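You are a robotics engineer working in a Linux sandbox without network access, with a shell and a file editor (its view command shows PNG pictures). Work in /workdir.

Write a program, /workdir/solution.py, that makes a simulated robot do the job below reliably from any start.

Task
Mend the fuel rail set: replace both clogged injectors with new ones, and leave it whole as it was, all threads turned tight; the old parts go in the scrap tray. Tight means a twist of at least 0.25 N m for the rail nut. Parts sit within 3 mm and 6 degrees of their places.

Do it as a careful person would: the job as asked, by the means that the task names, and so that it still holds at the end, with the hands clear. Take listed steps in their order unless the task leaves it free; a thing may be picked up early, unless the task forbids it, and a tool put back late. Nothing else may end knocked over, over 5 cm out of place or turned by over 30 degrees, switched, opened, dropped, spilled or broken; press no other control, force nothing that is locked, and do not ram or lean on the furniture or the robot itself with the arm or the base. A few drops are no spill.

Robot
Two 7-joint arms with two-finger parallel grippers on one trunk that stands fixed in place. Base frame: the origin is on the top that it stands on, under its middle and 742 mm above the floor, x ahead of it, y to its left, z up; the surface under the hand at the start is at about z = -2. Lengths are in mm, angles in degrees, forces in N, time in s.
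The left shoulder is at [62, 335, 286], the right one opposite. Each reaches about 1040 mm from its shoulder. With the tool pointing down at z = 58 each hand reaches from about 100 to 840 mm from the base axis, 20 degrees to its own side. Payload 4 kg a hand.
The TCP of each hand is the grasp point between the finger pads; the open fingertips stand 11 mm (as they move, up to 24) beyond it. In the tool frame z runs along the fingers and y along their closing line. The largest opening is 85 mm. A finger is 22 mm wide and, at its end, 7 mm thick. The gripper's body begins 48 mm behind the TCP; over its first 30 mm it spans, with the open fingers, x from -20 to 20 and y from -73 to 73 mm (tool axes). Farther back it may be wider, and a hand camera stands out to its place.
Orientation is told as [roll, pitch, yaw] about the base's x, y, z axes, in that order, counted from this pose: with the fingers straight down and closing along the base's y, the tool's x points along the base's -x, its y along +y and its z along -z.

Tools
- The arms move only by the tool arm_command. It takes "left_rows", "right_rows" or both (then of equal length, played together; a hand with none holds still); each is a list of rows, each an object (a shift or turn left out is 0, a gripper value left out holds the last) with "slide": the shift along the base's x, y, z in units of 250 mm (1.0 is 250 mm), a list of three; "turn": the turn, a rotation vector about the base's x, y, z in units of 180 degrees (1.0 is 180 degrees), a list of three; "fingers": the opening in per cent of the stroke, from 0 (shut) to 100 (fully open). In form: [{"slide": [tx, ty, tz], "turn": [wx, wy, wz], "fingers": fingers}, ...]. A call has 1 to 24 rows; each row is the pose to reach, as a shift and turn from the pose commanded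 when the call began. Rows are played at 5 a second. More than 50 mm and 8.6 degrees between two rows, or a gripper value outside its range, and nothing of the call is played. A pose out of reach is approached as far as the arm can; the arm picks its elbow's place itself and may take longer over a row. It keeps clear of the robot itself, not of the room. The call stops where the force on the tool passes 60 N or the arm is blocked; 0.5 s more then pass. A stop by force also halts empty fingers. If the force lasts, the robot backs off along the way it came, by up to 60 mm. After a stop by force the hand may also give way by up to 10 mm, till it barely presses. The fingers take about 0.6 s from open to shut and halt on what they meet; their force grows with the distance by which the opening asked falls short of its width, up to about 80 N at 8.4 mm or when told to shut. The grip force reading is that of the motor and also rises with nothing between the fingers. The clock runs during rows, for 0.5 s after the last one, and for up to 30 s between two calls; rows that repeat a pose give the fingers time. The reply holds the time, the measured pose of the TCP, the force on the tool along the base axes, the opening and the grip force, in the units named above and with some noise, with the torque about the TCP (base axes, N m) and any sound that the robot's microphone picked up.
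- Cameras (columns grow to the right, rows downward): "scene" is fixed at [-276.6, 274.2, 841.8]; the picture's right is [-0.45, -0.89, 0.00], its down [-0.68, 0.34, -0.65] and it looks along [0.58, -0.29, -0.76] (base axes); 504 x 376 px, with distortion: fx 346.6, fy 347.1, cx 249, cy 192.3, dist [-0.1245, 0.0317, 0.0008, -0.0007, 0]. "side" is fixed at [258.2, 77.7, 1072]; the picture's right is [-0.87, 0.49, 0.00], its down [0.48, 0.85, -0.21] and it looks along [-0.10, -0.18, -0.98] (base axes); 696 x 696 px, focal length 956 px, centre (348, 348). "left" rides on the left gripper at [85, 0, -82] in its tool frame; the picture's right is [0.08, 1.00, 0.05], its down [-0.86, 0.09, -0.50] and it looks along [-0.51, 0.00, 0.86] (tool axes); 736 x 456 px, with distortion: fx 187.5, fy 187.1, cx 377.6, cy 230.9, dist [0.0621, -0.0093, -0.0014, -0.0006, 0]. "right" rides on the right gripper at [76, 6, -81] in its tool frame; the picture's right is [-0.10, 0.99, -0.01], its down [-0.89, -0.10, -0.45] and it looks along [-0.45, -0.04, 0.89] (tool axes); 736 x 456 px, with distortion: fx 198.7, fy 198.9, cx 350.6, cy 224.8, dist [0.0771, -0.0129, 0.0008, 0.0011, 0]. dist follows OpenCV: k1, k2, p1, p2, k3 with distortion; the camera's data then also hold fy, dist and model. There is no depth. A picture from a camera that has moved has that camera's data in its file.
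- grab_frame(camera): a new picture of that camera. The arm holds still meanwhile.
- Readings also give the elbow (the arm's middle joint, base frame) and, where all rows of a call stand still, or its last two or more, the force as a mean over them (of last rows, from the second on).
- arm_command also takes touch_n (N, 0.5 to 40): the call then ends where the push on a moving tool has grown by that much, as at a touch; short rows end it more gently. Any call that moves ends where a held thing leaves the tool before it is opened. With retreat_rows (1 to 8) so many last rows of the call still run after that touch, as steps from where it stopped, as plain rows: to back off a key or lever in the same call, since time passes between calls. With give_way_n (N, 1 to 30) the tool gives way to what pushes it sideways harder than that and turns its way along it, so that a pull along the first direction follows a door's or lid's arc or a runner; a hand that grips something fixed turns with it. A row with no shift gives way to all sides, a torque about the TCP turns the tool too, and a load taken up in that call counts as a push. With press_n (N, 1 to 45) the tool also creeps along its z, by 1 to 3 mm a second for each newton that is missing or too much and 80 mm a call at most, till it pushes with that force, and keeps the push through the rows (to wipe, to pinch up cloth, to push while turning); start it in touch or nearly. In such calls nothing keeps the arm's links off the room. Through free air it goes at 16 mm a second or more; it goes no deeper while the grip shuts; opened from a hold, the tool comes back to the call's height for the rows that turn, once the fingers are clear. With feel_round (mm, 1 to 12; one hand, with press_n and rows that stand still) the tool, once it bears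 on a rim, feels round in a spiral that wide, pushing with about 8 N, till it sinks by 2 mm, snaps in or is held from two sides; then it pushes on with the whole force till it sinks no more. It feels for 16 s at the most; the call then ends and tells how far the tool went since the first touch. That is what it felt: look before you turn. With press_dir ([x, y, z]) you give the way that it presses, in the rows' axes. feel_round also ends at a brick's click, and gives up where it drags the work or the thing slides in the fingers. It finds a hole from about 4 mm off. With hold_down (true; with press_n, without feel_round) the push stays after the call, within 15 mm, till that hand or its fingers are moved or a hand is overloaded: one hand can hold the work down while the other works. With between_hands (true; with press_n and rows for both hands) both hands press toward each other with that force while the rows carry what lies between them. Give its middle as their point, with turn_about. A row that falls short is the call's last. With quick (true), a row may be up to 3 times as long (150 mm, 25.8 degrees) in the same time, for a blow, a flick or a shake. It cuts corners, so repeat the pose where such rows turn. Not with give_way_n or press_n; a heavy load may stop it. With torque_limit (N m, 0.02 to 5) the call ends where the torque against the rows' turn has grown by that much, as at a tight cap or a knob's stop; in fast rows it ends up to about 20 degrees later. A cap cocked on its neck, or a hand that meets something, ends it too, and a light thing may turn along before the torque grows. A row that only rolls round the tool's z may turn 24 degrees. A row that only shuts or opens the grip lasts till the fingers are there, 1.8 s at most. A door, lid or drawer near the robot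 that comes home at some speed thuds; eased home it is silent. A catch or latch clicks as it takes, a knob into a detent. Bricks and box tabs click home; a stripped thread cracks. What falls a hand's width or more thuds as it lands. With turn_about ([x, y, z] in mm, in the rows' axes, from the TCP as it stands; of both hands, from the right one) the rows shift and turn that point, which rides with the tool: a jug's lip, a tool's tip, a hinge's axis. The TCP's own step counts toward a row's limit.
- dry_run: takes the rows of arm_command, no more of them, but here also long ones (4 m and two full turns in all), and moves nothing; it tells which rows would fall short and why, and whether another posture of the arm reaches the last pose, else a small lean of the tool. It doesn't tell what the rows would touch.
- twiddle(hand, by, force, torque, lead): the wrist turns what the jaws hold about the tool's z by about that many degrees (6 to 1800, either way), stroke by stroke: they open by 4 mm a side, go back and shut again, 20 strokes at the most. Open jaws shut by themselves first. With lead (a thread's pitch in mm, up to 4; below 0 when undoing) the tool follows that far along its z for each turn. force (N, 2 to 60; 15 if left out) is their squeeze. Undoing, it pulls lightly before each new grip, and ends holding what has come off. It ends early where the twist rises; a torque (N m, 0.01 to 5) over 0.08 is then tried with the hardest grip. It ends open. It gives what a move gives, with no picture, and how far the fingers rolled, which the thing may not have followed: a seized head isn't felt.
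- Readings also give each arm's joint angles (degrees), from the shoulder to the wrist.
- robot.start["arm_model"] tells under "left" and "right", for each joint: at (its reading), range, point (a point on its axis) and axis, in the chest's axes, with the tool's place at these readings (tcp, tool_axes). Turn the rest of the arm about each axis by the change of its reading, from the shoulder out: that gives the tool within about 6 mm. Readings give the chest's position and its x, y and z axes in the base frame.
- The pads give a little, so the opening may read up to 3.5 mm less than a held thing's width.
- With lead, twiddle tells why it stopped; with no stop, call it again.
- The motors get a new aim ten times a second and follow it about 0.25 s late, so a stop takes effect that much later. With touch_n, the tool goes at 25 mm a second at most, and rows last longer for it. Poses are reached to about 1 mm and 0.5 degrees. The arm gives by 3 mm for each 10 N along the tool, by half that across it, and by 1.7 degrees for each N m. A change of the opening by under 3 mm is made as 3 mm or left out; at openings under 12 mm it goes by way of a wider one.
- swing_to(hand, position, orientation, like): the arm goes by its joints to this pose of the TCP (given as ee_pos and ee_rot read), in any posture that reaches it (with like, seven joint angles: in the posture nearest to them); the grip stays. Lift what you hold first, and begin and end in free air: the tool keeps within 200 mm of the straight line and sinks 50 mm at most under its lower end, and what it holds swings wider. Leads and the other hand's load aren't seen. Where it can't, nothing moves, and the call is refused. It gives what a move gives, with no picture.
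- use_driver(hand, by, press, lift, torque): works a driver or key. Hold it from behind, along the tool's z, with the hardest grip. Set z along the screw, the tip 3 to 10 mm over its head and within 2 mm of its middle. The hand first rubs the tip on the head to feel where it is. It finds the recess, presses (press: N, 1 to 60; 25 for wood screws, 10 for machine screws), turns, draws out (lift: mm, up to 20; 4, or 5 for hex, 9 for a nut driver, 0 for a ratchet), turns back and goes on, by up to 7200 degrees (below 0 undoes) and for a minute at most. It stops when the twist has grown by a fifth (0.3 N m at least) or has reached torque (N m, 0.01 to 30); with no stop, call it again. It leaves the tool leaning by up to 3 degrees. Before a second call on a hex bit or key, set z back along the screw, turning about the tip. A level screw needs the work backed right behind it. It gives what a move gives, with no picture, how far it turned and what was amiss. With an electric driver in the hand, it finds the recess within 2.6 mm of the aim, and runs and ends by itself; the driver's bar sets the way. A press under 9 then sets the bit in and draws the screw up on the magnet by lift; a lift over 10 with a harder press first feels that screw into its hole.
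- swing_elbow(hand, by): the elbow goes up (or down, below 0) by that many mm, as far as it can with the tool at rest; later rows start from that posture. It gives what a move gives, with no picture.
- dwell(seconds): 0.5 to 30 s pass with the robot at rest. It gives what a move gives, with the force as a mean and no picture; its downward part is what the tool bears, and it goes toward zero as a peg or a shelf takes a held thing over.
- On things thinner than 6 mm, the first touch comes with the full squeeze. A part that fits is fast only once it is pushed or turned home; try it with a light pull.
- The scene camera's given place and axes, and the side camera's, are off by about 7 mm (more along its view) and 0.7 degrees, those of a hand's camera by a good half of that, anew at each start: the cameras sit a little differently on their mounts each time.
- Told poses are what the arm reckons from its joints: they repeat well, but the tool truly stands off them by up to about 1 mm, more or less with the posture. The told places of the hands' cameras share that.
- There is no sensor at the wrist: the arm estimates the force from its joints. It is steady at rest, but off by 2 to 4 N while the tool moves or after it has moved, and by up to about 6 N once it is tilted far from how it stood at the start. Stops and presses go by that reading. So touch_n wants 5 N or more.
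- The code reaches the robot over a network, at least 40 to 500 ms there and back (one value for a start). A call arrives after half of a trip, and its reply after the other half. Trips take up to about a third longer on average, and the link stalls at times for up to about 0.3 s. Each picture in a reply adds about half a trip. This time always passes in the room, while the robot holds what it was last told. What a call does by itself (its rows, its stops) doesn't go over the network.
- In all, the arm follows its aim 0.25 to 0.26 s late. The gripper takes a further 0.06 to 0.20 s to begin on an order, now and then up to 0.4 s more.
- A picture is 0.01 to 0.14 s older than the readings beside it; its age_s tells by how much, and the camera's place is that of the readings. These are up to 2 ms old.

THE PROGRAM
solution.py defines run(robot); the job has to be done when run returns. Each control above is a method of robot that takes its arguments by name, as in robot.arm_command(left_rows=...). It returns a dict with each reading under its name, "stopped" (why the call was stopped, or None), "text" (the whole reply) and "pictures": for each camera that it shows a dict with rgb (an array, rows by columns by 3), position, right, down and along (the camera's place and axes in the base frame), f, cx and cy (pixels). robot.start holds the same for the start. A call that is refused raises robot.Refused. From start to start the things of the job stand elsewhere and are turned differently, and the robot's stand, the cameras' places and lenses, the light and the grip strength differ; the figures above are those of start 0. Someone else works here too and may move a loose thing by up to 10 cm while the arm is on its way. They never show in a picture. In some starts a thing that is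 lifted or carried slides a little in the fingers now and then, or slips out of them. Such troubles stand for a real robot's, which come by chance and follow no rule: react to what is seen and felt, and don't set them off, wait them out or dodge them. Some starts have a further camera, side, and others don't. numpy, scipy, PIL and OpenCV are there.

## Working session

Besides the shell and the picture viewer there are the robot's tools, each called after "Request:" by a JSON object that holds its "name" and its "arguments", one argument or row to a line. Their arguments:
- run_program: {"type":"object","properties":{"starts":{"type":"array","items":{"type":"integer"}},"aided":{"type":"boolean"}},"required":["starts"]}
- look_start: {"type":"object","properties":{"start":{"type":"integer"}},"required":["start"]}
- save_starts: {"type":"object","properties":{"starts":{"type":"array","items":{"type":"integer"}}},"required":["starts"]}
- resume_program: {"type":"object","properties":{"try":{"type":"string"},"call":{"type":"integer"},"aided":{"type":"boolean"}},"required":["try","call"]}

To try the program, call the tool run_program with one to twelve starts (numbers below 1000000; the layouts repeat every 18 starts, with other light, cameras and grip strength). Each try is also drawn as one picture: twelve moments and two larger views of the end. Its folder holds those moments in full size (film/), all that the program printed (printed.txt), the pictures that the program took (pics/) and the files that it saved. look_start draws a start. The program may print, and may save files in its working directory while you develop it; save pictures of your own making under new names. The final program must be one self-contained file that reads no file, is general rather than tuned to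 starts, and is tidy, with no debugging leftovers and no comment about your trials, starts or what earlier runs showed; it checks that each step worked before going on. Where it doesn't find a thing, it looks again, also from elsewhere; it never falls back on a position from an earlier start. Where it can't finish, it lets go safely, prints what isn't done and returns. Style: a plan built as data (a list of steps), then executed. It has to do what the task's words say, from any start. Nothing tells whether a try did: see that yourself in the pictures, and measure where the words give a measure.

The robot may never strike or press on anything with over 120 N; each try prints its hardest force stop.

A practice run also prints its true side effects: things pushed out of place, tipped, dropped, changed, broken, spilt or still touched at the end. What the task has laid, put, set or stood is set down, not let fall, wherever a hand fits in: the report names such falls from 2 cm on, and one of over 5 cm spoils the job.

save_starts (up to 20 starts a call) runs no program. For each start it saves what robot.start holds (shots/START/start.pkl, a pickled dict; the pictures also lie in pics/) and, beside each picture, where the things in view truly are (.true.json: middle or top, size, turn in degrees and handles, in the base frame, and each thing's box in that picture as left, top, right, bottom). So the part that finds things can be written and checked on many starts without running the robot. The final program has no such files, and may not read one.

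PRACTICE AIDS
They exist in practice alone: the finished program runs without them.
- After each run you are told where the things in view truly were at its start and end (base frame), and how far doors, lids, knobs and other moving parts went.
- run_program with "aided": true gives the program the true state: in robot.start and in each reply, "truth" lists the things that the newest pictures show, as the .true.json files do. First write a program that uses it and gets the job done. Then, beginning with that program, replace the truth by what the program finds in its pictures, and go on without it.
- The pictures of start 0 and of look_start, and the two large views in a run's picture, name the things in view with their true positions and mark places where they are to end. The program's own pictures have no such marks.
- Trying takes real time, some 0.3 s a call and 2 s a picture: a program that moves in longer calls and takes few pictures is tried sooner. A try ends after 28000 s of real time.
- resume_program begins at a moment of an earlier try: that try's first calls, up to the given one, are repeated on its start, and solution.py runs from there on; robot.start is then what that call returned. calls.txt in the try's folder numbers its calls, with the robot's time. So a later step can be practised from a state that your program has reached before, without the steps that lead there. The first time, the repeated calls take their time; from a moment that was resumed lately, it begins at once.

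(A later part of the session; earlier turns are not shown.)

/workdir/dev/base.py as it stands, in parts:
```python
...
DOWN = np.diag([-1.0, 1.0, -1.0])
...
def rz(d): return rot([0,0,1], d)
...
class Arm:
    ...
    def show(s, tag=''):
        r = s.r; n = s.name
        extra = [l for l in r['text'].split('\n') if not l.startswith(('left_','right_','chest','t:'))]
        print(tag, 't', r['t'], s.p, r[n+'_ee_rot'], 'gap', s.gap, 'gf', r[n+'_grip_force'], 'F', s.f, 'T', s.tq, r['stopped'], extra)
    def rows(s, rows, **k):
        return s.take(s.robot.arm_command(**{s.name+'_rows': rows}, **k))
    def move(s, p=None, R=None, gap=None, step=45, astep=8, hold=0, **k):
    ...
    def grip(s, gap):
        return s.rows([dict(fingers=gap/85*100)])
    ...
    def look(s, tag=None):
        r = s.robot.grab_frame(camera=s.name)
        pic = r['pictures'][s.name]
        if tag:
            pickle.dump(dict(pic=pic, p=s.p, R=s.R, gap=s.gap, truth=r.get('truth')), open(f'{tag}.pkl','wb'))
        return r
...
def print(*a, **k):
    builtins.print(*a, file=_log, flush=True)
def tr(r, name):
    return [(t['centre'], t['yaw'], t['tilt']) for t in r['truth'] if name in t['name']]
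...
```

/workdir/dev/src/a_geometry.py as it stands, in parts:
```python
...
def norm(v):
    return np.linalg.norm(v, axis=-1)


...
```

```bash
cd /workdir/dev; cat src/a_geometry.py src/b_robot_model.py src/c_views.py; cat m0.py m1.py kin0.py; cat e7.py
```

```text
"""Mends the fuel rail set: nuts and rail off, clogged injectors out, new ones in, rail and nuts back on.

Lengths are in mm and angles in degrees. Part sizes are nominal; the set's own scale is measured.
"""
import itertools
from dataclasses import dataclass

import cv2
import numpy as np
from scipy.ndimage import map_coordinates
from scipy.spatial.transform import Rotation

# ---------------------------------------------------------------- geometry

X, Y, Z = np.eye(3)
ORIGIN = np.zeros(3)
DOWN = np.diag([-1.0, 1.0, -1.0])


class Trouble(Exception):
    """A step has not worked."""


def norm(v):
    return np.linalg.norm(v, axis=-1)


def unit(v):
    return np.asarray(v, float) / np.maximum(norm(v), 1e-12)[..., None]


def turn(vector):
    """The rotation by a rotation vector in degrees."""
    return cv2.Rodrigues(np.radians(np.asarray(vector, float)))[0]


def turn_vector(axes):
    return Rotation.from_matrix(axes).as_rotvec(degrees=True)


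def heading(v):
    return np.degrees(np.arctan2(v[1], v[0]))


def angle_between(a, b):
    return np.degrees(np.arccos(np.clip(unit(a) @ unit(b), -1, 1)))


def wrap(angle):
    return (angle + 180) % 360 - 180


def axes_from(z, x):
    """Axes with this z, and with x as near to the given one as can be."""
    z = unit(z)
    x = unit(x - z * (x @ z))
    return np.column_stack([x, np.cross(z, x), z])


@dataclass(frozen=True, eq=False)
class Pose:
    """A place and three axes (columns). Calling it maps points out of its frame."""
    at: np.ndarray
    axes: np.ndarray

    def __call__(self, points):
        return np.asarray(points, float) @ self.axes.T + self.at

    def __matmul__(self, other):
        return Pose(self(other.at), self.axes @ other.axes)

    def local(self, points):
        return (np.asarray(points, float) - self.at) @ self.axes

    def inverse(self):
        return Pose(self.local(ORIGIN), self.axes.T)

    def moved(self, shift):
        return Pose(self.at + shift, self.axes)

    def nudged(self, change):
        """Shifted by change[:3] and turned by change[3:6], both in its own axes."""
        return Pose(self(change[:3]), self.axes @ turn(change[3:6]))


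def upright(at, yaw=0.0):
    return Pose(np.asarray(at, float), turn(Z * yaw))


def box(xs, ys, zs):
    return np.array(list(itertools.product(xs, ys, zs)), float)


def lathe(*rings, sides=24):
    """The vertices of rings (z, radius) round the z axis."""
    a = np.arange(sides) * 2 * np.pi / sides
    return np.vstack([np.column_stack([r * np.cos(a), r * np.sin(a), np.full(sides, z)]) for z, r in rings])
# ---------------------------------------------------------------- the robot's shape

OPEN = 85.3
SHOULDER = np.array([60.0, 330.0, 285.6])
UPPER_ARM, FOREARM, HAND_LENGTH = 420.8, 314.4, 309.5


def fingertip(gap):
    """How far the fingertips stand beyond the TCP at this opening."""
    return np.sqrt(57.15 ** 2 - (gap / 2 - 5.4) ** 2) - 32.3


def gripper_parts(gap):
    """The gripper as convex parts in the tool frame."""
    h, t = gap / 2, fingertip(gap)
    knuckle = box((-13.5, 13.5), (h + 21, h + 31), (t - 55, t - 46))
    hinge = box((-19.5, 19.5), (h + 1, h + 13), (t - 50, t - 39))
    finger = [box((-11, 11), (h, h + 7), (t - 38, t)),
              box((-7.5, 7.5), (h + 6, h + 14), (t - 42, t - 5)),
              np.vstack([knuckle, hinge * (0.7, 1, 1)]),
              np.vstack([knuckle, box((-13.5, 13.5), (50, 63 + h / 8), (-68 - h / 2, -60 - h / 2))]),
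              np.vstack([hinge, box((-19.5, 19.5), (7, 19), (-83, -72))])]
    return finger + [part * (1, -1, 1) for part in finger] + [lathe((-60, 30), (-75, 40), sides=12)]
# ---------------------------------------------------------------- pictures

# A tint is a linear mix of r, g and b; a pixel has it where the mix passes a share of its brightness.
TINTS = {"green": ((-0.75, 1, -0.25), 0.33), "blue": ((-0.7, -0.3, 1), 0.33), "red": ((1, -0.8, -0.2), 0.8),
         "brown": ((1, -0.3, -0.7), 0.4), "dark": ((-1 / 3, -1 / 3, -1 / 3), 0.0), "light": ((1 / 3, 1 / 3, 1 / 3), 0.0)}


def sample(image, pixels):
    """The image's values at these pixels, zero outside it."""
    return map_coordinates(image, [pixels[..., 1], pixels[..., 0]], order=1, output=np.float32)


def paint(canvas, pixels, value=1):
    """Fills the convex hull of the pixels."""
    pixels = pixels[np.isfinite(pixels[:, 0])]
    if len(pixels) > 2:
        cv2.fillConvexPoly(canvas, cv2.convexHull(np.round(pixels * 8).astype(np.int32)), value, shift=3)
    return canvas


class View:
    """A white-balanced picture with its camera. `clear` is 1 where no gripper is in the way."""

    def __init__(self, picture, shift=ORIGIN):
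        self.camera = Pose(np.array(picture["position"]) + shift,
                           np.column_stack([picture[k] for k in ("right", "down", "along")]))
        self.focal = np.array([picture["f"], picture.get("fy", picture["f"])])
        self.centre = np.array([picture["cx"], picture["cy"]])
        self.dist = np.array(picture.get("dist", np.zeros(5)), float)
        rgb = np.asarray(picture["rgb"], np.float32)
        some = rgb[::4, ::4].reshape(-1, 3) + 1
        some = some[some.mean(1) > np.percentile(some.mean(1), 30)]
        some = some / some.mean(1, keepdims=True)
        greyish = some[np.ptp(some, axis=1) <= np.percentile(np.ptp(some, axis=1), 60)]
        self.rgb = rgb / np.median(greyish, axis=0)
        self.clear = np.ones(rgb.shape[:2], np.uint8)
        self.tints = {}

    def project(self, points):
        """The pixels of points; those far outside the lens's field are put well outside the picture."""
        c = self.camera.local(points)
        depth = np.maximum(c[..., 2], np.hypot(c[..., 0], c[..., 1]) / 12 + 1e-9)
        x, y = c[..., 0] / depth, c[..., 1] / depth
        k1, k2, p1, p2, k3 = self.dist
        r = x * x + y * y
        s = np.minimum(r, 5.0)
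        gain = 1 + s * (k1 + s * (k2 + s * k3))
        bent = [x * gain + 2 * p1 * x * y + p2 * (r + 2 * x * x), y * gain + p1 * (r + 2 * y * y) + 2 * p2 * x * y]
        return np.stack(bent, -1) * self.focal + self.centre

    def rays(self, pixels):
        flat = ((np.asarray(pixels, float) - self.centre) / self.focal).reshape(-1, 1, 2)
        flat = cv2.undistortPoints(flat, np.eye(3), self.dist)[:, 0]
        rays = unit(np.column_stack([flat, np.ones(len(flat))])) @ self.camera.axes.T
        return rays.reshape(np.shape(pixels)[:-1] + (3,))

    def hit(self, pixels, height):
        """Where the pixels' rays meet a level plane."""
        rays = self.rays(pixels)
        return self.camera.at + rays * ((height - self.camera.at[2]) / np.minimum(rays[..., 2:], -1e-3))

    def pixel_size(self, point):
        """About how many mm a pixel spans at this point."""
        return max(self.camera.local(point)[2], 1.0) / self.focal[0]

    def shows(self, points):
        return sample(self.clear, self.project(np.atleast_2d(points))) > 0.99

    def hide(self, parts):
        covered = np.zeros_like(self.clear)
        for part in parts:
            paint(covered, self.project(part))
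        self.clear[cv2.dilate(covered, np.ones((3, 3), np.uint8)) > 0] = 0

    def tint(self, name):
        if name not in self.tints:
            self.tints[name] = cv2.GaussianBlur(self.rgb @ np.float32(TINTS[name][0]), (0, 0), 0.6)
        return self.tints[name]

    def mask(self, name):
        return (self.tint(name) > 6 + TINTS[name][1] * self.tint("light")).astype(np.uint8) & self.clear

    def blobs(self, name, least=12):
        """The pixels of each patch of a tint."""
        count, labels, stats, _ = cv2.connectedComponentsWithStats(self.mask(name))
        return [np.argwhere(labels == i)[:, ::-1].astype(float)
                for i in range(1, count) if stats[i, cv2.CC_STAT_AREA] >= least]


def outline(view, parts, covers=()):
    """Points along the outline of convex parts: weights over their vertices, and outward normals.

    Stretches within another part, or behind one of the covers, are left out.
    """
    def polygon(vertices):
        pixels = view.project(vertices)
        order = cv2.convexHull(pixels.astype(np.float32), returnPoints=False)[:, 0]
        sides = pixels[np.roll(order, -1)] - pixels[order]
        normals = unit(sides[:, ::-1] * (1, -1))
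        return order, norm(sides), normals, (normals * pixels[order]).sum(1)

    vertices = np.vstack(parts)
    polygons = [polygon(part) for part in parts]
    weights, normals, owners, first = [], [], [], 0
    for k, (order, lengths, outward, _) in enumerate(polygons):
        ends = np.cumsum(lengths)
        along = np.linspace(0, ends[-1], int(np.clip(ends[-1] / 1.5, 16, 240)), endpoint=False) + 1e-6
        side = np.minimum(np.searchsorted(ends, along), len(order) - 1)
        rest = (ends[side] - along) / np.maximum(lengths[side], 1e-9)
        weight = np.zeros((len(along), len(vertices)))
        weight[np.arange(len(along)), first + order[side]] = rest
        weight[np.arange(len(along)), first + np.roll(order, -1)[side]] += 1 - rest
        weights.append(weight)
        normals.append(outward[side])
        owners.append(np.full(len(along), k))
        first += len(parts[k])
    weights, normals, owners = np.vstack(weights), np.vstack(normals), np.concatenate(owners)
    points = weights @ vertices
    pixels = view.project(points)
    keep = (sample(view.clear, pixels + normals) > 0.99) & (sample(view.clear, pixels - normals) > 0.99)
    for k, (_, _, outward, offsets) in enumerate(polygons):
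        keep &= (owners == k) | (((pixels + normals) @ outward.T - offsets).max(1) > 0.7)
    for cover in covers:
        _, _, outward, offsets = polygon(cover)
        behind = norm(points - view.camera.at) > norm(cover.mean(0) - view.camera.at)
        keep &= ~behind | ((pixels @ outward.T - offsets).max(1) > 1.0)
    return weights[keep], normals[keep]


def find_edges(image, pixels, normals, reach):
    """Where the image falls most steeply along each normal, within reach pixels, and by how much."""
    steps = np.arange(-reach, reach + 0.01, 0.25)
    line = pixels[:, None] + normals[:, None] * steps[:, None]
    fall = sample(image, line - 0.8 * normals[:, None]) - sample(image, line + 0.8 * normals[:, None])
    peak = (fall * (1 - 0.3 * (steps / reach) ** 2)).argmax(1)
    strength = fall[np.arange(len(peak)), peak]
    weight = np.clip(fall - 0.6 * strength[:, None], 1e-9, None) * (abs(steps - steps[peak][:, None]) < 1.6)
    return pixels + normals * ((weight * steps).sum(1) / weight.sum(1))[:, None], strength


def align(views, tint, shape, spreads, reaches=(6, 4, 3, 2.5, 2.5), start=None):
    """Fits a shape's outline to the edges of a tint.

    shape(x) gives (parts, covers); each x is expected within its spread of zero.
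    Returns x and the share of the outline that then lies on an edge.
    """
    spreads = np.array(spreads, float)
    x = np.zeros(len(spreads)) if start is None else np.array(start, float)
    share = 0.0
    for reach in reaches:
        parts, covers = shape(x)
        versions = np.array([np.vstack(parts)] + [np.vstack(shape(x + step)[0]) for step in np.diag(spreads * 1e-3)])
        slopes, misses, strengths = [], [], []
        for view in views:
            weights, normals = outline(view, parts, covers)
            if len(weights) < 6:
                continue
            pixels = view.project(weights @ versions)
            edges, strength = find_edges(view.tint(tint), pixels[0], normals, reach)
            slopes.append(((pixels[1:] - pixels[0]) * normals).sum(2).T * 1e3)
            misses.append(((edges - pixels[0]) * normals).sum(1))
            strengths.append(np.clip(strength / max(np.percentile(strength, 60), 8.0), 0, 1))
        if not slopes:
            return x, 0.0
        slopes, misses, strengths = np.vstack(slopes), np.concatenate(misses), np.concatenate(strengths)
        change = np.zeros(len(x))
        for slack in np.geomspace(reach / 2, reach / 6, 5):
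            weighted = slopes.T * strengths ** 2 / (1 + ((misses - slopes @ change) / slack) ** 2)
            change = np.linalg.solve(weighted @ slopes + np.eye(len(x)), weighted @ misses - x / spreads)
        x = x + change * spreads
        share = np.mean((abs(misses - slopes @ change) < 1.0) & (strengths > 0.25))
    return x, share
from view import *
from scipy.spatial import ConvexHull
def rz(d): return Rot.from_euler('z',d,degrees=True).as_matrix()
def rx(d): return Rot.from_euler('x',d,degrees=True).as_matrix()
def cal(f):
    d=pickle.load(open('/workdir/runs/'+f[:3]+'_start0/'+f[3:]+'.pkl','rb')); pic=dict(d['pic'])
    x=np.array([-0.7,0.1,6.6,-0.52,0.23,0.18]) if pic['f']==187.5 else np.array([-1.3,-1.05,8.4,0.05,0,-.15])
    B=np.array([pic[k] for k in('right','down','along')]).T@Rot.from_rotvec(x[3:],degrees=True).as_matrix()
    pic['right'],pic['down'],pic['along']=B.T; pic['position']=pic['position']+d['R']@x[:3]; pic['tool']=(d['p'],d['R'],d['gap'])
    return pic
s=.9535; O=np.array([235.5,-24.4,-2]); F=rz(-80.2)
def W(p): return O+s*np.asarray(p,float)@F.T
def boxl(x0,x1,y0,y1,z0,z1):
    return [[(x0,y0,z),(x1,y0,z),(x1,y1,z),(x0,y1,z),(x0,y0,z)] for z in (z0,z1)]+[[(x,y,z0),(x,y,z1)] for x in (x0,x1) for y in (y0,y1)]
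def plane(pic,o,a,b,ra,rb,k=4,step=10):
    A=np.arange(ra[0]*k,ra[1]*k)/k; B=np.arange(rb[1]*k,rb[0]*k,-1)/k
    X=W(np.asarray(o)+A[None,:,None]*np.array(a)+B[:,None,None]*np.array(b)); uv=proj(pic,X).astype(np.float32)
    im=cv2.remap(np.ascontiguousarray(pic['rgb'][...,::-1]),uv[...,0],uv[...,1],cv2.INTER_CUBIC); g=im.copy()
    for i,v in enumerate(A):
        if v%step==0: cv2.line(g,(i,0),(i,len(B)),(0,255,255),1); 
    for i,v in enumerate(B):
        if v%step==0: cv2.line(g,(0,i),(len(A),i),(0,255,255),1)
    im=cv2.addWeighted(im,.8,g,.2,0)
    for i,v in enumerate(A):
        if v%(2*step)==0: cv2.putText(im,str(int(v)),(i+1,10),0,.35,(0,0,255))
    for i,v in enumerate(B):
        if v%(2*step)==0: cv2.putText(im,str(int(v)),(1,i-1),0,.35,(0,0,255))
    return im
from lib import *
import m0
def V(f):
    pic=m0.cal(f); v=View(pic); p,R,g=pic['tool']; v.tool=Pose(p,R); v.gap=g; v.hide([v.tool(x) for x in gripper_parts(g)]); return v
s=.9535
def inj(d):
    # origin: nozzle tip; connector toward -y
    body=lathe((24+d[0],9.3+d[1]),(50+d[2],10+d[3]),(54+d[4],8.5+d[5]))
    con=Pose(np.array([0,0,50+d[6]]),turn(X*(25+d[7])))(box((-6-d[8],6+d[8]),(-20-d[9],-6),(-5-d[10],5+d[10])))
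    return [body,con],[lathe((0,5),(2,6.5),(14,6.5)),lathe((14,8.5),(24,8.5)),lathe((54,6.5),(61,6.5),(64,4))]
if __name__=='__main__':
    G1=[V(f) for f in ('002f','002g')]; G2=[V(f) for f in ('008a','008b','008c')]; G3=[V(f) for f in ('007h','007j','007q','007o','008b','007i','008a','008f')]
    n=turn(Z*172)@turn(Y*-4)@X; P0=Pose(np.array([278.3,143.3,8])+30.5*n, axes_from(-n, np.cross(-(Y+.2*Z),-n)))
    FX=upright([235.5,-24.4,-2],-80.2); S=[FX@upright(np.array([x,0,45.4])*s) for x in (-108,-36)]
    ims=[]
    for G,P in ((G1,P0),(G2,P0),(G1+G2,P0),(G3,S[1])):
        def shape(x):
            Q=P.nudged(x[:6]); a,b=inj(x[6:]); return [Q(p*s) for p in a],[Q(p*s) for p in b]
        sp=[3,3,3,5,5,15] if P is P0 else [1,1,.3,.5,.5,.5]
        x,q=align(G,'green',shape,sp+[1,1,2,1,1,1,2,8,1,1,1],(6,4,4,3,3,3,2.5,2.5,2.5,2.5)); print(x,q)
        if G is not G1 and G is not G2: ims+=[vzoom(v,P((0,0,32)),75,320,parts=shape(x)[0],covers=shape(x)[1],hulls=shape(x)[1]) for v in G if v.shows(P((0,0,32)))[0]][:5]
    mont(ims,'../v/a.jpg',5)
import pickle, numpy as np
from scipy.spatial.transform import Rotation as Rot
s=pickle.load(open('shots/0/start.pkl','rb'))
def fk(name,q,s=s):
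    m=s['arm_model'][name]; c=np.array(s['chest position'])
    R=np.eye(3); t=np.zeros(3); P=[]; A=[]
    for i in range(7):
        a=np.array(m['axis'][i]); a/=np.linalg.norm(a); p=np.array(m['point'][i])
        P.append(R@p+t+c); A.append(R@a)
        Ri=Rot.from_rotvec(a*np.radians(q[i]-m['at'][i])).as_matrix()
        t=t+R@(p-Ri@p); R=R@Ri
    return np.array(P),np.array(A),R@np.array(m['tcp'])+t+c,R@np.array(m['tool_axes']).T
def swivel(P):
    S=np.array([60,P[0][1],285.6]); W=P[5]; E=P[3]
    u=(W-S)/np.linalg.norm(W-S); up=np.array([0,0,1.])-u*u[2]; up/=np.linalg.norm(up); side=np.cross(up,u)
    return np.degrees(np.arctan2((E-S)@side,(E-S)@up)), np.linalg.norm(W-S)
if __name__=='__main__':
    np.set_printoptions(precision=1,suppress=True,linewidth=200)
    for n in ('left','right'):
        P,A,p,R=fk(n,np.zeros(7)); print(np.c_[P,A],p,R)
    for n,q in [('left',[28.7, 0.3, -20.1, 102.1, 0.1, 77.8, 121.1]),('left',[ 31.6,5.4,-23.3,129.7,2.8,45.4,113.1]),('left',[45.1,23.,-24.6,106.9,11.7,52.7,94.8]),('left',[87.5,17.9,-0.5,123.3,29.1,45.2,60.2]),('left',[86.,8.9,-1.4,137.2,31.4,41.3,57.3]),('left',[150.9,-57.8,64.9,127.,50.3,88.,155.5]),('left',[2.6,-3.1,-28.,144.9,-2.2,37.8,151.1]),('left',[26.1,4.7,10.7,123.9,-1.1,51.7,-155.]),
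      ('right',[23.1,8.3,-16.5,132.5,3.9,39.8,137.6]),('right',[57.9,7.4,22.6,133.5,-4.4,39.8,87.9]),('right',[19.4,8.3,-20.4,132.6,4.3,39.6,34.3]),('right',[-23.5,47.6,-103.5,128.4,48.6,73.8,85.9])]:
        P,A,p,R=fk(n,q); print(n,q,p,np.array(swivel(P)))
    for i in range(18):
        t=pickle.load(open(f'shots/{i}/start.pkl','rb'))
        print(i,*[(np.array(t[n+'_joint angles']).round().astype(int).tolist(),round(swivel(fk(n,t[n+'_joint angles'])[0])[0])) for n in ('left','right')])
def run(robot):
    L = Arm(robot,'left'); Rr = Arm(robot,'right')
    for gap,dx in ((32,0),(26,0),(44,0),(32,-6)):
        L.move([270+dx,144.5-dx*.14,50], gap=gap, hold=3); L.show('top')
        for k in range(5):
            L.rows([dict(slide=[0,0,-(10 if k==0 else 4)/250])]); print('   ',L.p, L.f, L.tq)
            if L.f[2]>20: break
        r = L.look(f'p{gap}_{dx}'); print(tr(r,'port'))
        L.move([270,144.5,50])
```

View /workdir/start0/pics/000_side.png

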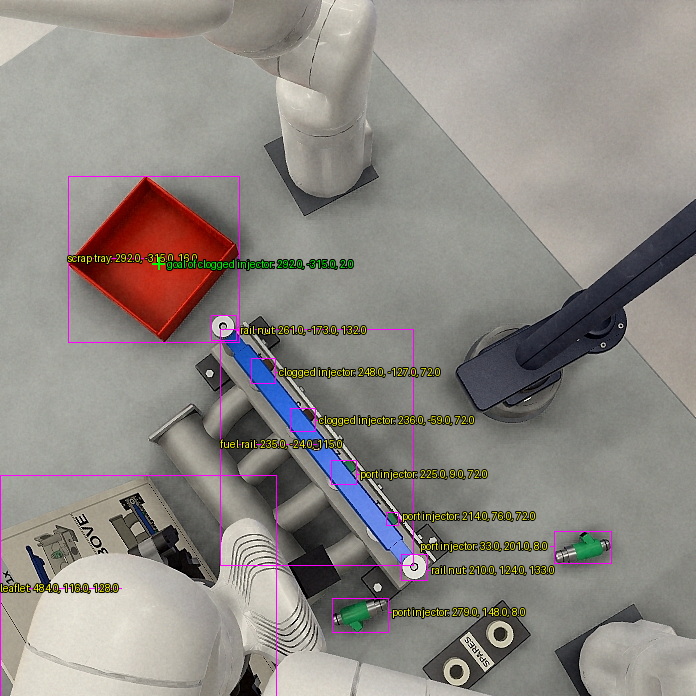

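View /workdir/start0/pics/000_scene.png

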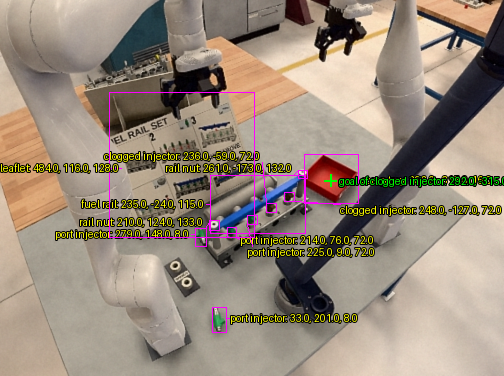

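View /workdir/start0/pics/000_left.png

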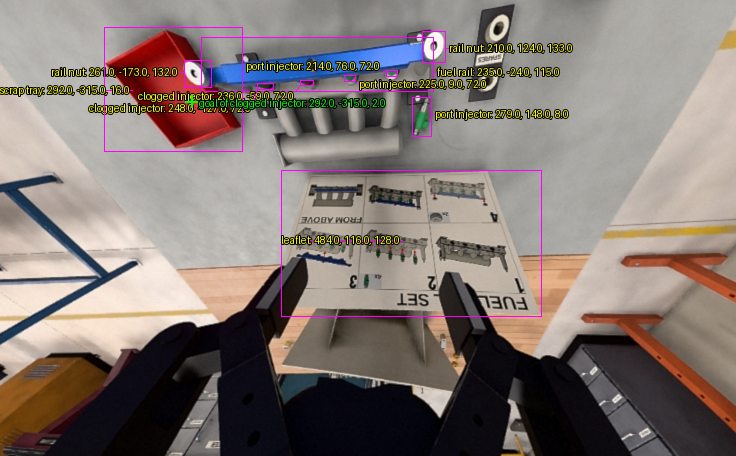

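```bash
cd /workdir/dev; cat > e8.py <<'E'
def fine(A,p):
    A.move(p,hold=1)
    for k in range(2):
        if np.linalg.norm(A.p-p)>0.2: A.move(p,hold=1)
def run(robot):
    A = Arm(robot,'right'); A.show('start')
    S3=np.array([241.3,-58.2,118.5]); S4=np.array([253.0,-125.9,118.5]); U=np.array([0,0,1.])
    R0=rz(-20)@DOWN
    A.move(S3+50*U,R0,gap=35); A.move(S3+25*U,R0); A.look('a'); fine(A,S3); A.show('at'); print(A.q)
    A.grip(6); A.show('grip')
    A.rows([dict(slide=[0,0,k*8/250]) for k in range(1,4)]); A.show('lift'); r=A.look('b'); print(tr(r,'clog'))
    for o in ((0,0),(1,0),(0,1),(-1,0),(0,-1),(2,0),(0,2),(-2,0),(0,-2),(3,0),(0,3)):
        if o==(0,0): A.move(S3+40*U,R0); A.move(S4+40*U,R0)
        fine(A,S4+16*U+np.r_[o,0])
        A.rows([dict(slide=[0,0,-k*2/250]) for k in range(1,11)],touch_n=6); A.show(str(o))
        if max(map(abs,o))>1: r=A.look('c%d%d'%o); print(tr(r,'clog'))
        A.rows([dict(slide=[0,0,(134.5-A.p[2])/250])])
    fine(A,S4+16*U)
    A.rows([dict(slide=[0,0,-k*2/250]) for k in range(1,11)],touch_n=6); A.show('in')
    A.rows([dict(slide=[0,0,1/250],turn=[0,0,k*8/180]) for k in range(1,4)]); A.show('turned')
    A.grip(30); A.move(S4+40*U); r=A.look('d'); print(tr(r,'inj'))
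E
cat base.py e8.py > ../solution.py
```

```text
(no output)
```

Request:
{"name": "resume_program", "arguments": {
  "try": "007_start0",
  "call": 117,
  "aided": true
}}

```text
start 0: the program ran to its end; ended at 267 s after 78 calls; force stops 0; side effects: none; picture: runs/010_start0/film.png
truly, at the start (base frame, mm): fuel rail middle [235.0, -24.0, 115.0], turned -80.0 degrees; port injector middle [214.0, 76.0, 72.0], turned -80.0 degrees; port injector middle [225.0, 9.0, 72.0], turned -80.0 degrees; port injector middle [279.0, 148.0, 8.0], turned 57.0 degrees; port injector middle [33.0, 201.0, 8.0], turned 75.0 degrees; rail nut middle [210.0, 124.0, 133.0], turned -71.0 degrees; rail nut middle [261.0, -173.0, 132.0], turned -149.0 degrees; clogged injector middle [236.0, -59.0, 72.0], turned -80.0 degrees; clogged injector middle [248.0, -127.0, 72.0], turned -80.0 degrees; scrap tray inside top [292.0, -315.0, 2.0], turned 113.0 degrees; leaflet middle [484.0, 116.0, 128.0], turned -84.0 degrees; scrap tray middle [292.0, -315.0, 16.0], turned -67.0 degrees
truly, at the end (base frame, mm): fuel rail middle [331.0, -459.0, 20.0], turned -170.0 degrees; port injector middle [214.0, 76.0, 72.0], turned -80.0 degrees; port injector middle [225.0, 9.0, 72.0], turned -80.0 degrees; port injector middle [279.0, 148.0, 8.0], turned 59.0 degrees; port injector middle [33.0, 201.0, 8.0], turned 75.0 degrees; rail nut middle [301.0, 290.0, 5.0], turned 44.0 degrees; rail nut middle [439.0, -298.0, 5.0], turned 32.0 degrees; clogged injector middle [248.0, -128.0, 73.0], turned -65.0 degrees; clogged injector middle [296.0, -365.0, 11.0], turned -54.0 degrees; scrap tray inside top [292.0, -315.0, 2.0], turned 113.0 degrees; scrap tray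 middle [292.0, -315.0, 16.0], turned -67.0 degrees; leaflet middle [484.0, 116.0, 128.0], turned -84.0 degrees
```

```bash
cd /workdir; cat $(ls -d runs/* | tail -1)/log.txt | cut -c1-260
```

```text
start t 183.2 [ 246.7 -128.8  187.4] [0.2, 0.0, 10.2] gap 45.2 gf 0.2 F [-1.5  0.8 -0.8] T [ 0.02 -0.18 -0.13] None ["right joints allow a turn about the tool's z of: [310.0, -130.0]"]
at t 188.7 [241.2 -58.2 119. ] [0.2, 0.4, -19.7] gap 35.1 gf 0.1 F [-0.2  0.7  0.1] T [-0.13  0.08  0.03] None ["right joints allow a turn about the tool's z of: [340.0, -150.0]"]
[ 11.6  34.6 -62.3 122.9  42.2  47.7  59.9]
grip t 190.4 [241.4 -57.7 119. ] [0.2, 0.4, -19.5] gap 12.7 gf 50.9 F [ 0.2  1.  -0.1] T [-0.12  0.11  0.06] None ["right joints allow a turn about the tool's z of: [340.0, -150.0]"]
lift t 191.6 [240.7 -58.6 143.4] [0.2, 0.3, -19.6] gap 12.7 gf 51.1 F [-1.   0.6 -1.8] T [-0.01  0.06 -0.09] None ["right joints allow a turn about the tool's z of: [330.0, -150.0]", 'heard: pop']
[([236.0, -60.0, 96.0], -80.0, 0), ([296.0, -365.0, 11.0], -54.0, 90)]
(0, 0) t 199.0 [ 252.4 -125.6  120.1] [-0.1, -0.1, -20.0] gap 12.7 gf 51.0 F [-1.   2.2  0.4] T [-0.17 -0.12  0.02] stopped in row 9 (right hand): the force on the tool changed by as much as was asked; the commanded pose now lies on the row's line, as far alon
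(1, 0) t 205.4 [ 253.3 -125.4  120.1] [-0.3, -0.1, -20.0] gap 12.7 gf 51.0 F [-1.2 -0.2  0.6] T [-0.06 -0.07  0.03] stopped in row 9 (right hand): the force on the tool changed by as much as was asked; the commanded pose now lies on the row's line, as far alon
(0, 1) t 209.7 [ 252.7 -125.2  120. ] [-0.3, -0.1, -20.0] gap 12.7 gf 51.6 F [-1.  -0.6 -0.2] T [-0.05 -0.13 -0.08] stopped in row 9 (right hand): the force on the tool changed by as much as was asked; the commanded pose now lies on the row's line, as far alon
(-1, 0) t 215.9 [ 252.5 -125.6  119.9] [-0.2, -0.1, -20.0] gap 12.7 gf 51.3 F [-1.4  0.2 -0.4] T [ 0.05 -0.12 -0.1 ] stopped in row 9 (right hand): the force on the tool changed by as much as was asked; the commanded pose now lies on the row's line, as far alo
(0, -1) t 222.4 [ 253.  -127.   120.1] [0.1, -0.1, -20.1] gap 12.7 gf 51.1 F [-0.3  2.6  1.2] T [-0.1   0.03 -0.03] stopped in row 10 (right hand): the force on the tool changed by as much as was asked; the commanded pose now lies on the row's line, as far alo
(2, 0) t 228.7 [ 254.3 -126.3  120. ] [0.0, -0.1, -20.1] gap 12.7 gf 50.7 F [-1.5 -0.2  0.6] T [ 0.05 -0.01  0.04] stopped in row 9 (right hand): the force on the tool changed by as much as was asked; the commanded pose now lies on the row's line, as far along
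[([249.0, -127.0, 73.0], -80.0, 2), ([296.0, -365.0, 11.0], -54.0, 90)]
(0, 2) t 235.1 [ 253.1 -124.3  120. ] [0.0, -0.1, -20.1] gap 12.7 gf 50.3 F [-0.4  0.4  0.2] T [-0.14 -0.03 -0.1 ] stopped in row 9 (right hand): the force on the tool changed by as much as was asked; the commanded pose now lies on the row's line, as far along
[([248.0, -126.0, 73.0], -80.0, 1), ([296.0, -365.0, 11.0], -54.0, 90)]
(-2, 0) t 241.6 [ 251.5 -125.1  120.2] [0.2, -0.2, -20.1] gap 12.7 gf 51.1 F [-0.6  2.9  0.1] T [ 0.03 -0.15 -0.03] stopped in row 10 (right hand): the force on the tool changed by as much as was asked; the commanded pose now lies on the row's line, as far alo
[([247.0, -127.0, 73.0], -80.0, 2), ([296.0, -365.0, 11.0], -54.0, 90)]
(0, -2) t 247.1 [ 252.5 -127.8  130.9] [0.1, -0.1, -20.1] gap 12.5 gf 51.1 F [-0.5  2.6 -1. ] T [-0.31  0.03 -0.01] stopped in row 4 (right hand): the force on the tool changed by as much as was asked; the commanded pose now lies on the row's line, as far alon
[([249.0, -129.0, 83.0], -80.0, 2), ([296.0, -365.0, 11.0], -54.0, 90)]
(3, 0) t 252.6 [ 255.6 -126.1  131.2] [0.1, -0.2, -20.1] gap 12.5 gf 51.0 F [-1.4  0.2  0.4] T [ 0.07 -0.26 -0.08] stopped in row 5 (right hand): the force on the tool changed by as much as was asked; the commanded pose now lies on the row's line, as far along
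[([252.0, -127.0, 84.0], -80.0, 2), ([296.0, -365.0, 11.0], -54.0, 90)]
(0, 3) t 258.1 [ 253.1 -122.7  131.2] [0.1, -0.2, -20.1] gap 12.5 gf 51.0 F [-1.9  0.3 -0.1] T [ 0.1  -0.18 -0.05] stopped in row 4 (right hand): the force on the tool changed by as much as was asked; the commanded pose now lies on the row's line, as far along
[([249.0, -124.0, 84.0], -80.0, 2), ([296.0, -365.0, 11.0], -54.0, 90)]
in t 263.6 [ 253.9 -125.6  131. ] [0.1, -0.2, -20.1] gap 12.5 gf 50.3 F [-1.7  1.5  0.1] T [-0.26 -0.18 -0.02] stopped in row 4 (right hand): the force on the tool changed by as much as was asked; the commanded pose now lies on the row's line, as far along as 
turned t 264.8 [ 253.  -126.   132.5] [-0.1, -0.1, 3.8] gap 12.5 gf 51.3 F [-1.2  0.8 -1. ] T [-0.04 -0.05 -0.01] None ["right joints allow a turn about the tool's z of: [360.0, -130.0]"]
[([214.0, 76.0, 72.0], -80.0, 0), ([225.0, 9.0, 72.0], -80.0, 0), ([279.0, 148.0, 8.0], 59.0, 94), ([33.0, 201.0, 8.0], 75.0, 90), ([248.0, -128.0, 73.0], -65.0, 0), ([296.0, -365.0, 11.0], -54.0, 90)]
```

```bash
cd /workdir; grep -h -o ".\{0,0\}^.\{0,120\}\|heard[^']*" runs/*/log.txt runs/*/printed.txt | grep -B1 heard | head -30; sed -n 118,140p runs/010_start0/calls.txt | cut -c1-150
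cd dev; cat > e9.py <<'E'
def fine(A,p,R):
    A.move(p,R,hold=1)
    for k in range(2):
        if np.linalg.norm(A.p-p)>0.2: A.move(p,R,hold=1)
def sh(A,tag):
    r=A.r; print(tag,r['t'],A.p,'gap',A.gap,'F',A.f,(r['stopped'] or '')[:70],[l for l in r['text'].split('\n') if not l.startswith(('left','right_','chest','t:','right joints','stopped'))])
def run(robot):
    A = Arm(robot,'right'); sh(A,'start')
    S4=np.array([253.0,-125.7,118.5]); U=np.array([0,0,1.])
    for yaw in (0,10,25,60):
        R0=rz(-20+yaw)@DOWN
        A.move(A.p*[1,1,0]+[0,0,140],R0); A.move(S4+22*U,R0); fine(A,S4+16*U,R0)
        A.rows([dict(slide=[0,0,-k*2/250]) for k in range(1,11)],touch_n=6); sh(A,'touch %d'%yaw)
        for k in range(6):
            A.rows([dict(slide=[0,0,-2/250])]); sh(A,'   push')
            if A.f[2]>35: break
        A.rows([dict(slide=[0,0,A.f[2]*.3/250])]); sh(A,' relax')
        r=A.look(); print(tr(r,'clog')[0])
        for k in range(6):
            A.rows([dict(slide=[0,0,1.5/250])]); sh(A,'   pull')
            if k>1 and A.f[2]>-3: break
        r=A.look(); print(tr(r,'clog')[0])
    print(A.r.keys())
E
cat base.py e9.py > ../solution.py
```

```text
heard: pop
heard: pop
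118 184.6 s arm_command
119 185.5 s arm_command
120 185.6 s grab_frame
121 186.7 s arm_command
122 187.7 s arm_command
123 188.7 s arm_command
124 190.4 s arm_command
125 191.6 s arm_command
126 191.7 s grab_frame
127 192.6 s arm_command
128 193.6 s arm_command
129 194.6 s arm_command
130 195.6 s arm_command
131 196.6 s arm_command
132 199.0 s arm_command
133 199.9 s arm_command
134 200.9 s arm_command
135 201.9 s arm_command
136 202.9 s arm_command
137 205.4 s arm_command
138 206.2 s arm_command
139 207.2 s arm_command
140 209.7 s arm_command
```

Request:
{"name": "resume_program", "arguments": {
  "try": "010_start0",
  "call": 126,
  "aided": true
}}

```text
start 0: the program ran to its end; ended at 265 s after 81 calls; force stops 0; side effects: inj old is still touched; picture: runs/011_start0/film.png
truly, at the start (base frame, mm): fuel rail middle [235.0, -24.0, 115.0], turned -80.0 degrees; port injector middle [214.0, 76.0, 72.0], turned -80.0 degrees; port injector middle [225.0, 9.0, 72.0], turned -80.0 degrees; port injector middle [279.0, 148.0, 8.0], turned 57.0 degrees; port injector middle [33.0, 201.0, 8.0], turned 75.0 degrees; rail nut middle [210.0, 124.0, 133.0], turned -71.0 degrees; rail nut middle [261.0, -173.0, 132.0], turned -149.0 degrees; clogged injector middle [236.0, -59.0, 72.0], turned -80.0 degrees; clogged injector middle [248.0, -127.0, 72.0], turned -80.0 degrees; scrap tray inside top [292.0, -315.0, 2.0], turned 113.0 degrees; leaflet middle [484.0, 116.0, 128.0], turned -84.0 degrees; scrap tray middle [292.0, -315.0, 16.0], turned -67.0 degrees
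truly, at the end (base frame, mm): fuel rail middle [331.0, -459.0, 20.0], turned -170.0 degrees; port injector middle [214.0, 76.0, 72.0], turned -80.0 degrees; port injector middle [225.0, 9.0, 72.0], turned -80.0 degrees; port injector middle [279.0, 148.0, 8.0], turned 59.0 degrees; port injector middle [33.0, 201.0, 8.0], turned 75.0 degrees; rail nut middle [301.0, 290.0, 5.0], turned 44.0 degrees; rail nut middle [439.0, -298.0, 5.0], turned 32.0 degrees; clogged injector middle [251.0, -130.0, 80.0], turned -20.0 degrees; clogged injector middle [296.0, -365.0, 11.0], turned -54.0 degrees; scrap tray inside top [292.0, -315.0, 2.0], turned 113.0 degrees; scrap tray middle [292.0, -315.0, 16.0], turned -67.0 degrees; leaflet middle [484.0, 116.0, 128.0], turned -84.0 degrees
```

```bash
cd /workdir; cat $(ls -d runs/* | tail -1)/log.txt | cut -c1-200
```

```text
start 191.7 [240.8 -58.4 143.4] gap 12.7 F [-1.   0.6 -1.7]  ['taken']
touch 0 199.0 [ 252.6 -125.5  119.9] gap 12.7 F [-1.8  1.7  1.3] stopped in row 9 (right hand): the force on the tool changed by as muc []
   push 199.8 [ 252.8 -125.3  119.8] gap 12.7 F [-2.   0.6  6.6]  []
   push 200.7 [ 253.  -125.   119.7] gap 12.7 F [-2.6 -0.4 13.2]  []
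   push 201.5 [ 252.6 -125.4  118.9] gap 12.7 F [-3.7  0.4 15.8]  ['heard: snap']
   push 202.3 [ 252.6 -125.4  118.9] gap 12.7 F [-4.2 -1.7 22.1]  []
   push 203.1 [ 252.6 -125.4  118.9] gap 12.7 F [-4.6 -3.  28.3]  []
   push 203.9 [ 252.6 -125.3  118.9] gap 12.7 F [-5.  -3.8 34.3]  []
 relax 204.7 [ 252.6 -125.5  118.9] gap 12.7 F [-2.5  1.4  3.2]  []
([248.0, -127.0, 72.0], -81.0, 0)
   pull 205.7 [ 252.6 -125.5  118.9] gap 12.7 F [-1.9  2.5 -3.8]  []
   pull 206.6 [ 252.6 -125.5  118.9] gap 12.7 F [-1.6  2.8 -7.7]  []
   pull 207.3 [ 252.6 -125.6  118.9] gap 12.7 F [ -1.1   3.8 -14.8]  []
   pull 208.2 [ 252.6 -125.6  118.9] gap 12.7 F [ -0.9   4.1 -18.2]  []
   pull 209.1 [ 253.3 -125.4  125.9] gap 12.7 F [-0.5  1.2 -1.3]  ['heard: pop']
([248.0, -127.0, 79.0], -81.0, 1)
touch 10 216.7 [ 253.4 -125.6  120.1] gap 12.7 F [-0.6  1.9  1.2] stopped in row 10 (right hand): the force on the tool changed by as mu []
   push 217.5 [ 253.4 -125.4  120. ] gap 12.7 F [-1.3  0.9  6.1]  []
   push 218.4 [ 253.4 -125.4  119.8] gap 12.7 F [-1.3  0.8 12.4]  []
   push 219.2 [ 252.8 -125.6  119. ] gap 12.7 F [-5.9 -0.6 18. ]  ['heard: snap']
   push 220.0 [ 252.9 -125.6  119. ] gap 12.7 F [-6.1 -1.5 22.8]  []
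   push 220.8 [ 252.9 -125.6  119. ] gap 12.7 F [-6.3 -2.6 29. ]  []
   push 221.7 [ 252.9 -125.6  118.9] gap 12.7 F [-6.7 -3.6 35.4]  []
 relax 222.5 [ 252.9 -125.7  118.9] gap 12.7 F [-1.8  1.3  1. ]  []
([248.0, -128.0, 72.0], -71.0, 0)
   pull 223.5 [ 252.9 -125.7  118.9] gap 12.7 F [-1.8  1.4 -2.9]  []
   pull 224.3 [ 252.9 -125.7  118.9] gap 12.7 F [-1.5  2.4 -9.9]  []
   pull 225.1 [ 252.9 -125.7  119. ] gap 12.7 F [ -1.5   2.5 -13.8]  []
   pull 225.9 [ 252.9 -125.8  119. ] gap 12.7 F [ -0.9   3.5 -20.3]  []
   pull 226.8 [ 253.8 -125.4  126.2] gap 12.7 F [-0.5  2.2 -0.6]  ['heard: pop']
([249.0, -128.0, 79.0], -71.0, 1)
touch 25 234.3 [ 253.4 -125.6  120.1] gap 12.7 F [0.3 0.6 0.8] stopped in row 9 (right hand): the force on the tool changed by as muc []
   push 235.1 [ 253.6 -125.4  119.9] gap 12.7 F [ 0.  -0.2  5.7]  []
   push 235.9 [ 253.6 -125.2  119.8] gap 12.7 F [-0.6 -1.3 12.2]  []
   push 236.8 [ 252.8 -125.9  118.9] gap 12.7 F [-4.3 -2.2 13.8]  ['heard: snap']
   push 237.6 [ 252.8 -125.9  118.9] gap 12.7 F [-3.3 -3.  21.7]  []
   push 238.4 [ 252.8 -125.9  118.9] gap 12.7 F [-3.7 -3.9 27.6]  []
   push 239.2 [ 252.7 -125.9  118.9] gap 12.7 F [-4.1 -4.9 33.9]  []
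 relax 240.0 [ 252.8 -126.   118.9] gap 12.7 F [-1.8  0.6  2.9]  []
([249.0, -129.0, 72.0], -55.0, 0)
   pull 241.0 [ 252.8 -126.   118.9] gap 12.7 F [-1.3  1.7 -3.4]  []
   pull 241.8 [ 252.8 -126.1  118.9] gap 12.7 F [-1.3  1.8 -7.3]  []
   pull 242.7 [ 252.8 -126.1  118.9] gap 12.7 F [ -1.1   2.8 -14.4]  []
   pull 243.5 [ 252.8 -126.1  118.9] gap 12.7 F [ -1.2   3.2 -18.3]  []
   pull 245.1 [ 253.6 -125.8  125.4] gap 12.7 F [-0.7  3.2 -1.2]  ['heard: pop']
([249.0, -129.0, 78.0], -55.0, 1)
touch 60 253.9 [ 252.8 -126.3  120.1] gap 12.7 F [-0.9  1.9  0.3] stopped in row 9 (right hand): the force on the tool changed by as muc []
   push 254.7 [ 253.  -126.1  120. ] gap 12.7 F [-1.2  1.   5.9]  []
   push 255.5 [ 253.  -125.9  119.9] gap 12.7 F [-1.7 -0.1 12. ]  []
   push 256.3 [ 252.9 -126.2  119. ] gap 12.7 F [-2.2 -2.4 15.4]  ['heard: snap']
   push 257.3 [ 252.9 -126.2  119. ] gap 12.7 F [-2.5 -3.1 21.1]  []
   push 258.1 [ 252.9 -126.2  119. ] gap 12.7 F [-2.8 -4.1 27. ]  []
   push 258.9 [ 252.8 -126.3  119. ] gap 12.7 F [-3.  -5.3 33.1]  []
 relax 259.7 [ 252.8 -126.3  119. ] gap 12.7 F [ 1.1 -0.8  3.4]  []
([251.0, -131.0, 72.0], -20.0, 0)
   pull 260.7 [ 252.9 -126.4  119. ] gap 12.7 F [-0.5  0.7  0. ]  []
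   pull 261.5 [ 252.9 -126.4  119. ] gap 12.7 F [-0.6  1.9 -6.6]  []
   pull 262.3 [ 252.9 -126.4  119. ] gap 12.7 F [ -1.    2.  -10.3]  []
   pull 263.1 [ 252.9 -126.5  119. ] gap 12.7 F [ -0.5   3.1 -17.2]  []
   pull 263.9 [ 252.9 -126.5  119. ] gap 12.7 F [ -0.5   3.6 -20.5]  []
   pull 264.8 [ 253.3 -125.5  128. ] gap 12.7 F [ 0.9  0.5 -1.6]  ['heard: pop']
([251.0, -130.0, 80.0], -20.0, 1)
dict_keys(['stopped', 'text', 't', 'left_ee_pos', 'left_ee_rot', 'left_contact_force', 'left_wrist_torque', 'left_finger_gap', 'left_grip_force', 'left_joint angles', 'left_elbow', 'right_ee_pos', 'ri
```

```bash
cd /workdir; grep -n heard runs/007*/log.txt | cut -c1-200; cat dev/e4.py | head -60; tail -5 runs/006*/log.txt | cut -c1-250
```

```text
24:pull t 164.4 [ 248.3 -126.5  100.7] [-0.2, 0.2, 10.3] gap 19.2 gf 79.5 F [-2.7 -1.8  8.7] T [-0.1  -0.22 -0.07] None ["right joints allow a turn about the tool's z of: [360.0, -130.0]", 'heard: pop
def run(robot):
    L = Arm(robot,'left'); Rr = Arm(robot,'right')
    def both(lr, rr, **k):
        r = robot.arm_command(left_rows=lr, right_rows=rr, **k); L.take(r); Rr.take(r); return r
    def rollrows(A, by, to):
        n = int(np.ceil(abs(by)/24))
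        d = np.array(to) - A.p
        return [dict(turn=[0,0,by*(i+1)/n/180], slide=list(d*(i+1)/n/250)) for i in range(n)]
    L.move([210, 124, 230], rz(0)@DOWN, gap=40); L.show('a'); print(L.q)
    Rr.rows(rollrows(Rr, 120, Rr.p)); Rr.show('r'); print(Rr.q)
    Rr.move([261, -173, 230], gap=40); Rr.show('a'); print(Rr.q)
    L.rows(rollrows(L, (L.q[6]-130), L.p)); print(L.q)
    Rr.rows(rollrows(Rr, (-130-Rr.q[6]), Rr.p)); print(Rr.q)
    pl = np.array([210,124,152.]); pr = np.array([261,-173,151.])
    L.move(pl); Rr.move(pr)
    for i in range(8):
        both([dict(fingers=0)],[dict(fingers=0)])
        pl[2] += 260/360*1.25; pr[2] += 260/360*1.25
        try:
            both(rollrows(L,260,pl+[0,0,3]), rollrows(Rr,260,pr+[0,0,3])); L.show('L'); Rr.show('R'); print(L.q, Rr.q)
        except robot.Refused as e:
            print('refused', e); return
        if i == 7: break
        both([dict(fingers=40)],[dict(fingers=40)]); L.show('Lo'); Rr.show('Ro')
        both(rollrows(L,-260,pl), rollrows(Rr,-260,pr))
    L.look('a_l'); Rr.look('a_r')
    L.move(pl+[0,0,25], step=10); Rr.move(pr+[0,0,25], step=10); L.show('L'); Rr.show('R')
    L.look('b_l'); r=Rr.look('b_r'); print(tr(r,'nut'))
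    L.move([300, 280, 200], rz(90)@DOWN); L.move([300, 290, 35]); print(L.q)
    L.move([300, 290, 15], step=2, touch_n=6); L.show('down'); L.grip(45); L.move([300, 290, 250])
    Rr.move([440, -300, 200], rz(-90)@DOWN); Rr.move([440, -300, 35]); print(Rr.q)
    Rr.move([440, -300, 15], step=2, touch_n=6); Rr.show('down'); Rr.grip(45); Rr.move([440, -300, 80]); r=Rr.look('c_r'); print(tr(r,'nut')); Rr.move([440, -300, 220])
    Rr.move([261, -173, 180], rz(0)@DOWN); Rr.look('d_r'); Rr.show('h'); print(Rr.q)
    Rr.move([235.5, -24.5, 190], rz(-80)@DOWN, gap=50); Rr.look('e_r'); Rr.show('h'); print(Rr.q)
[([301.0, 290.0, 5.0], 44.0, 0), ([439.0, -298.0, 5.0], 32.0, 0)]
h t 127.4 [ 261.5 -173.3  179.8] [-0.1, -0.3, 0.1] gap 45.2 gf 0.2 F [-1.1 -0.5 -0.9] T [ 0.18 -0.03 -0.09] None ["right joints allow a turn about the tool's z of: [310.0, -130.0]"]
[ -24.7   45.4 -101.9  128.4   47.6   71.4   78.8]
h t 130.5 [234.8 -24.5 190.5] [0.1, 0.3, -80.2] gap 50.4 gf 0.1 F [-0.3  0.4 -1.1] T [-0.01 -0.01  0.05] None ["right joints allow a turn about the tool's z of: [210.0, -210.0]"]
[ 12.5  28.4 -66.  112.4  30.6  58.8   7.2]
```

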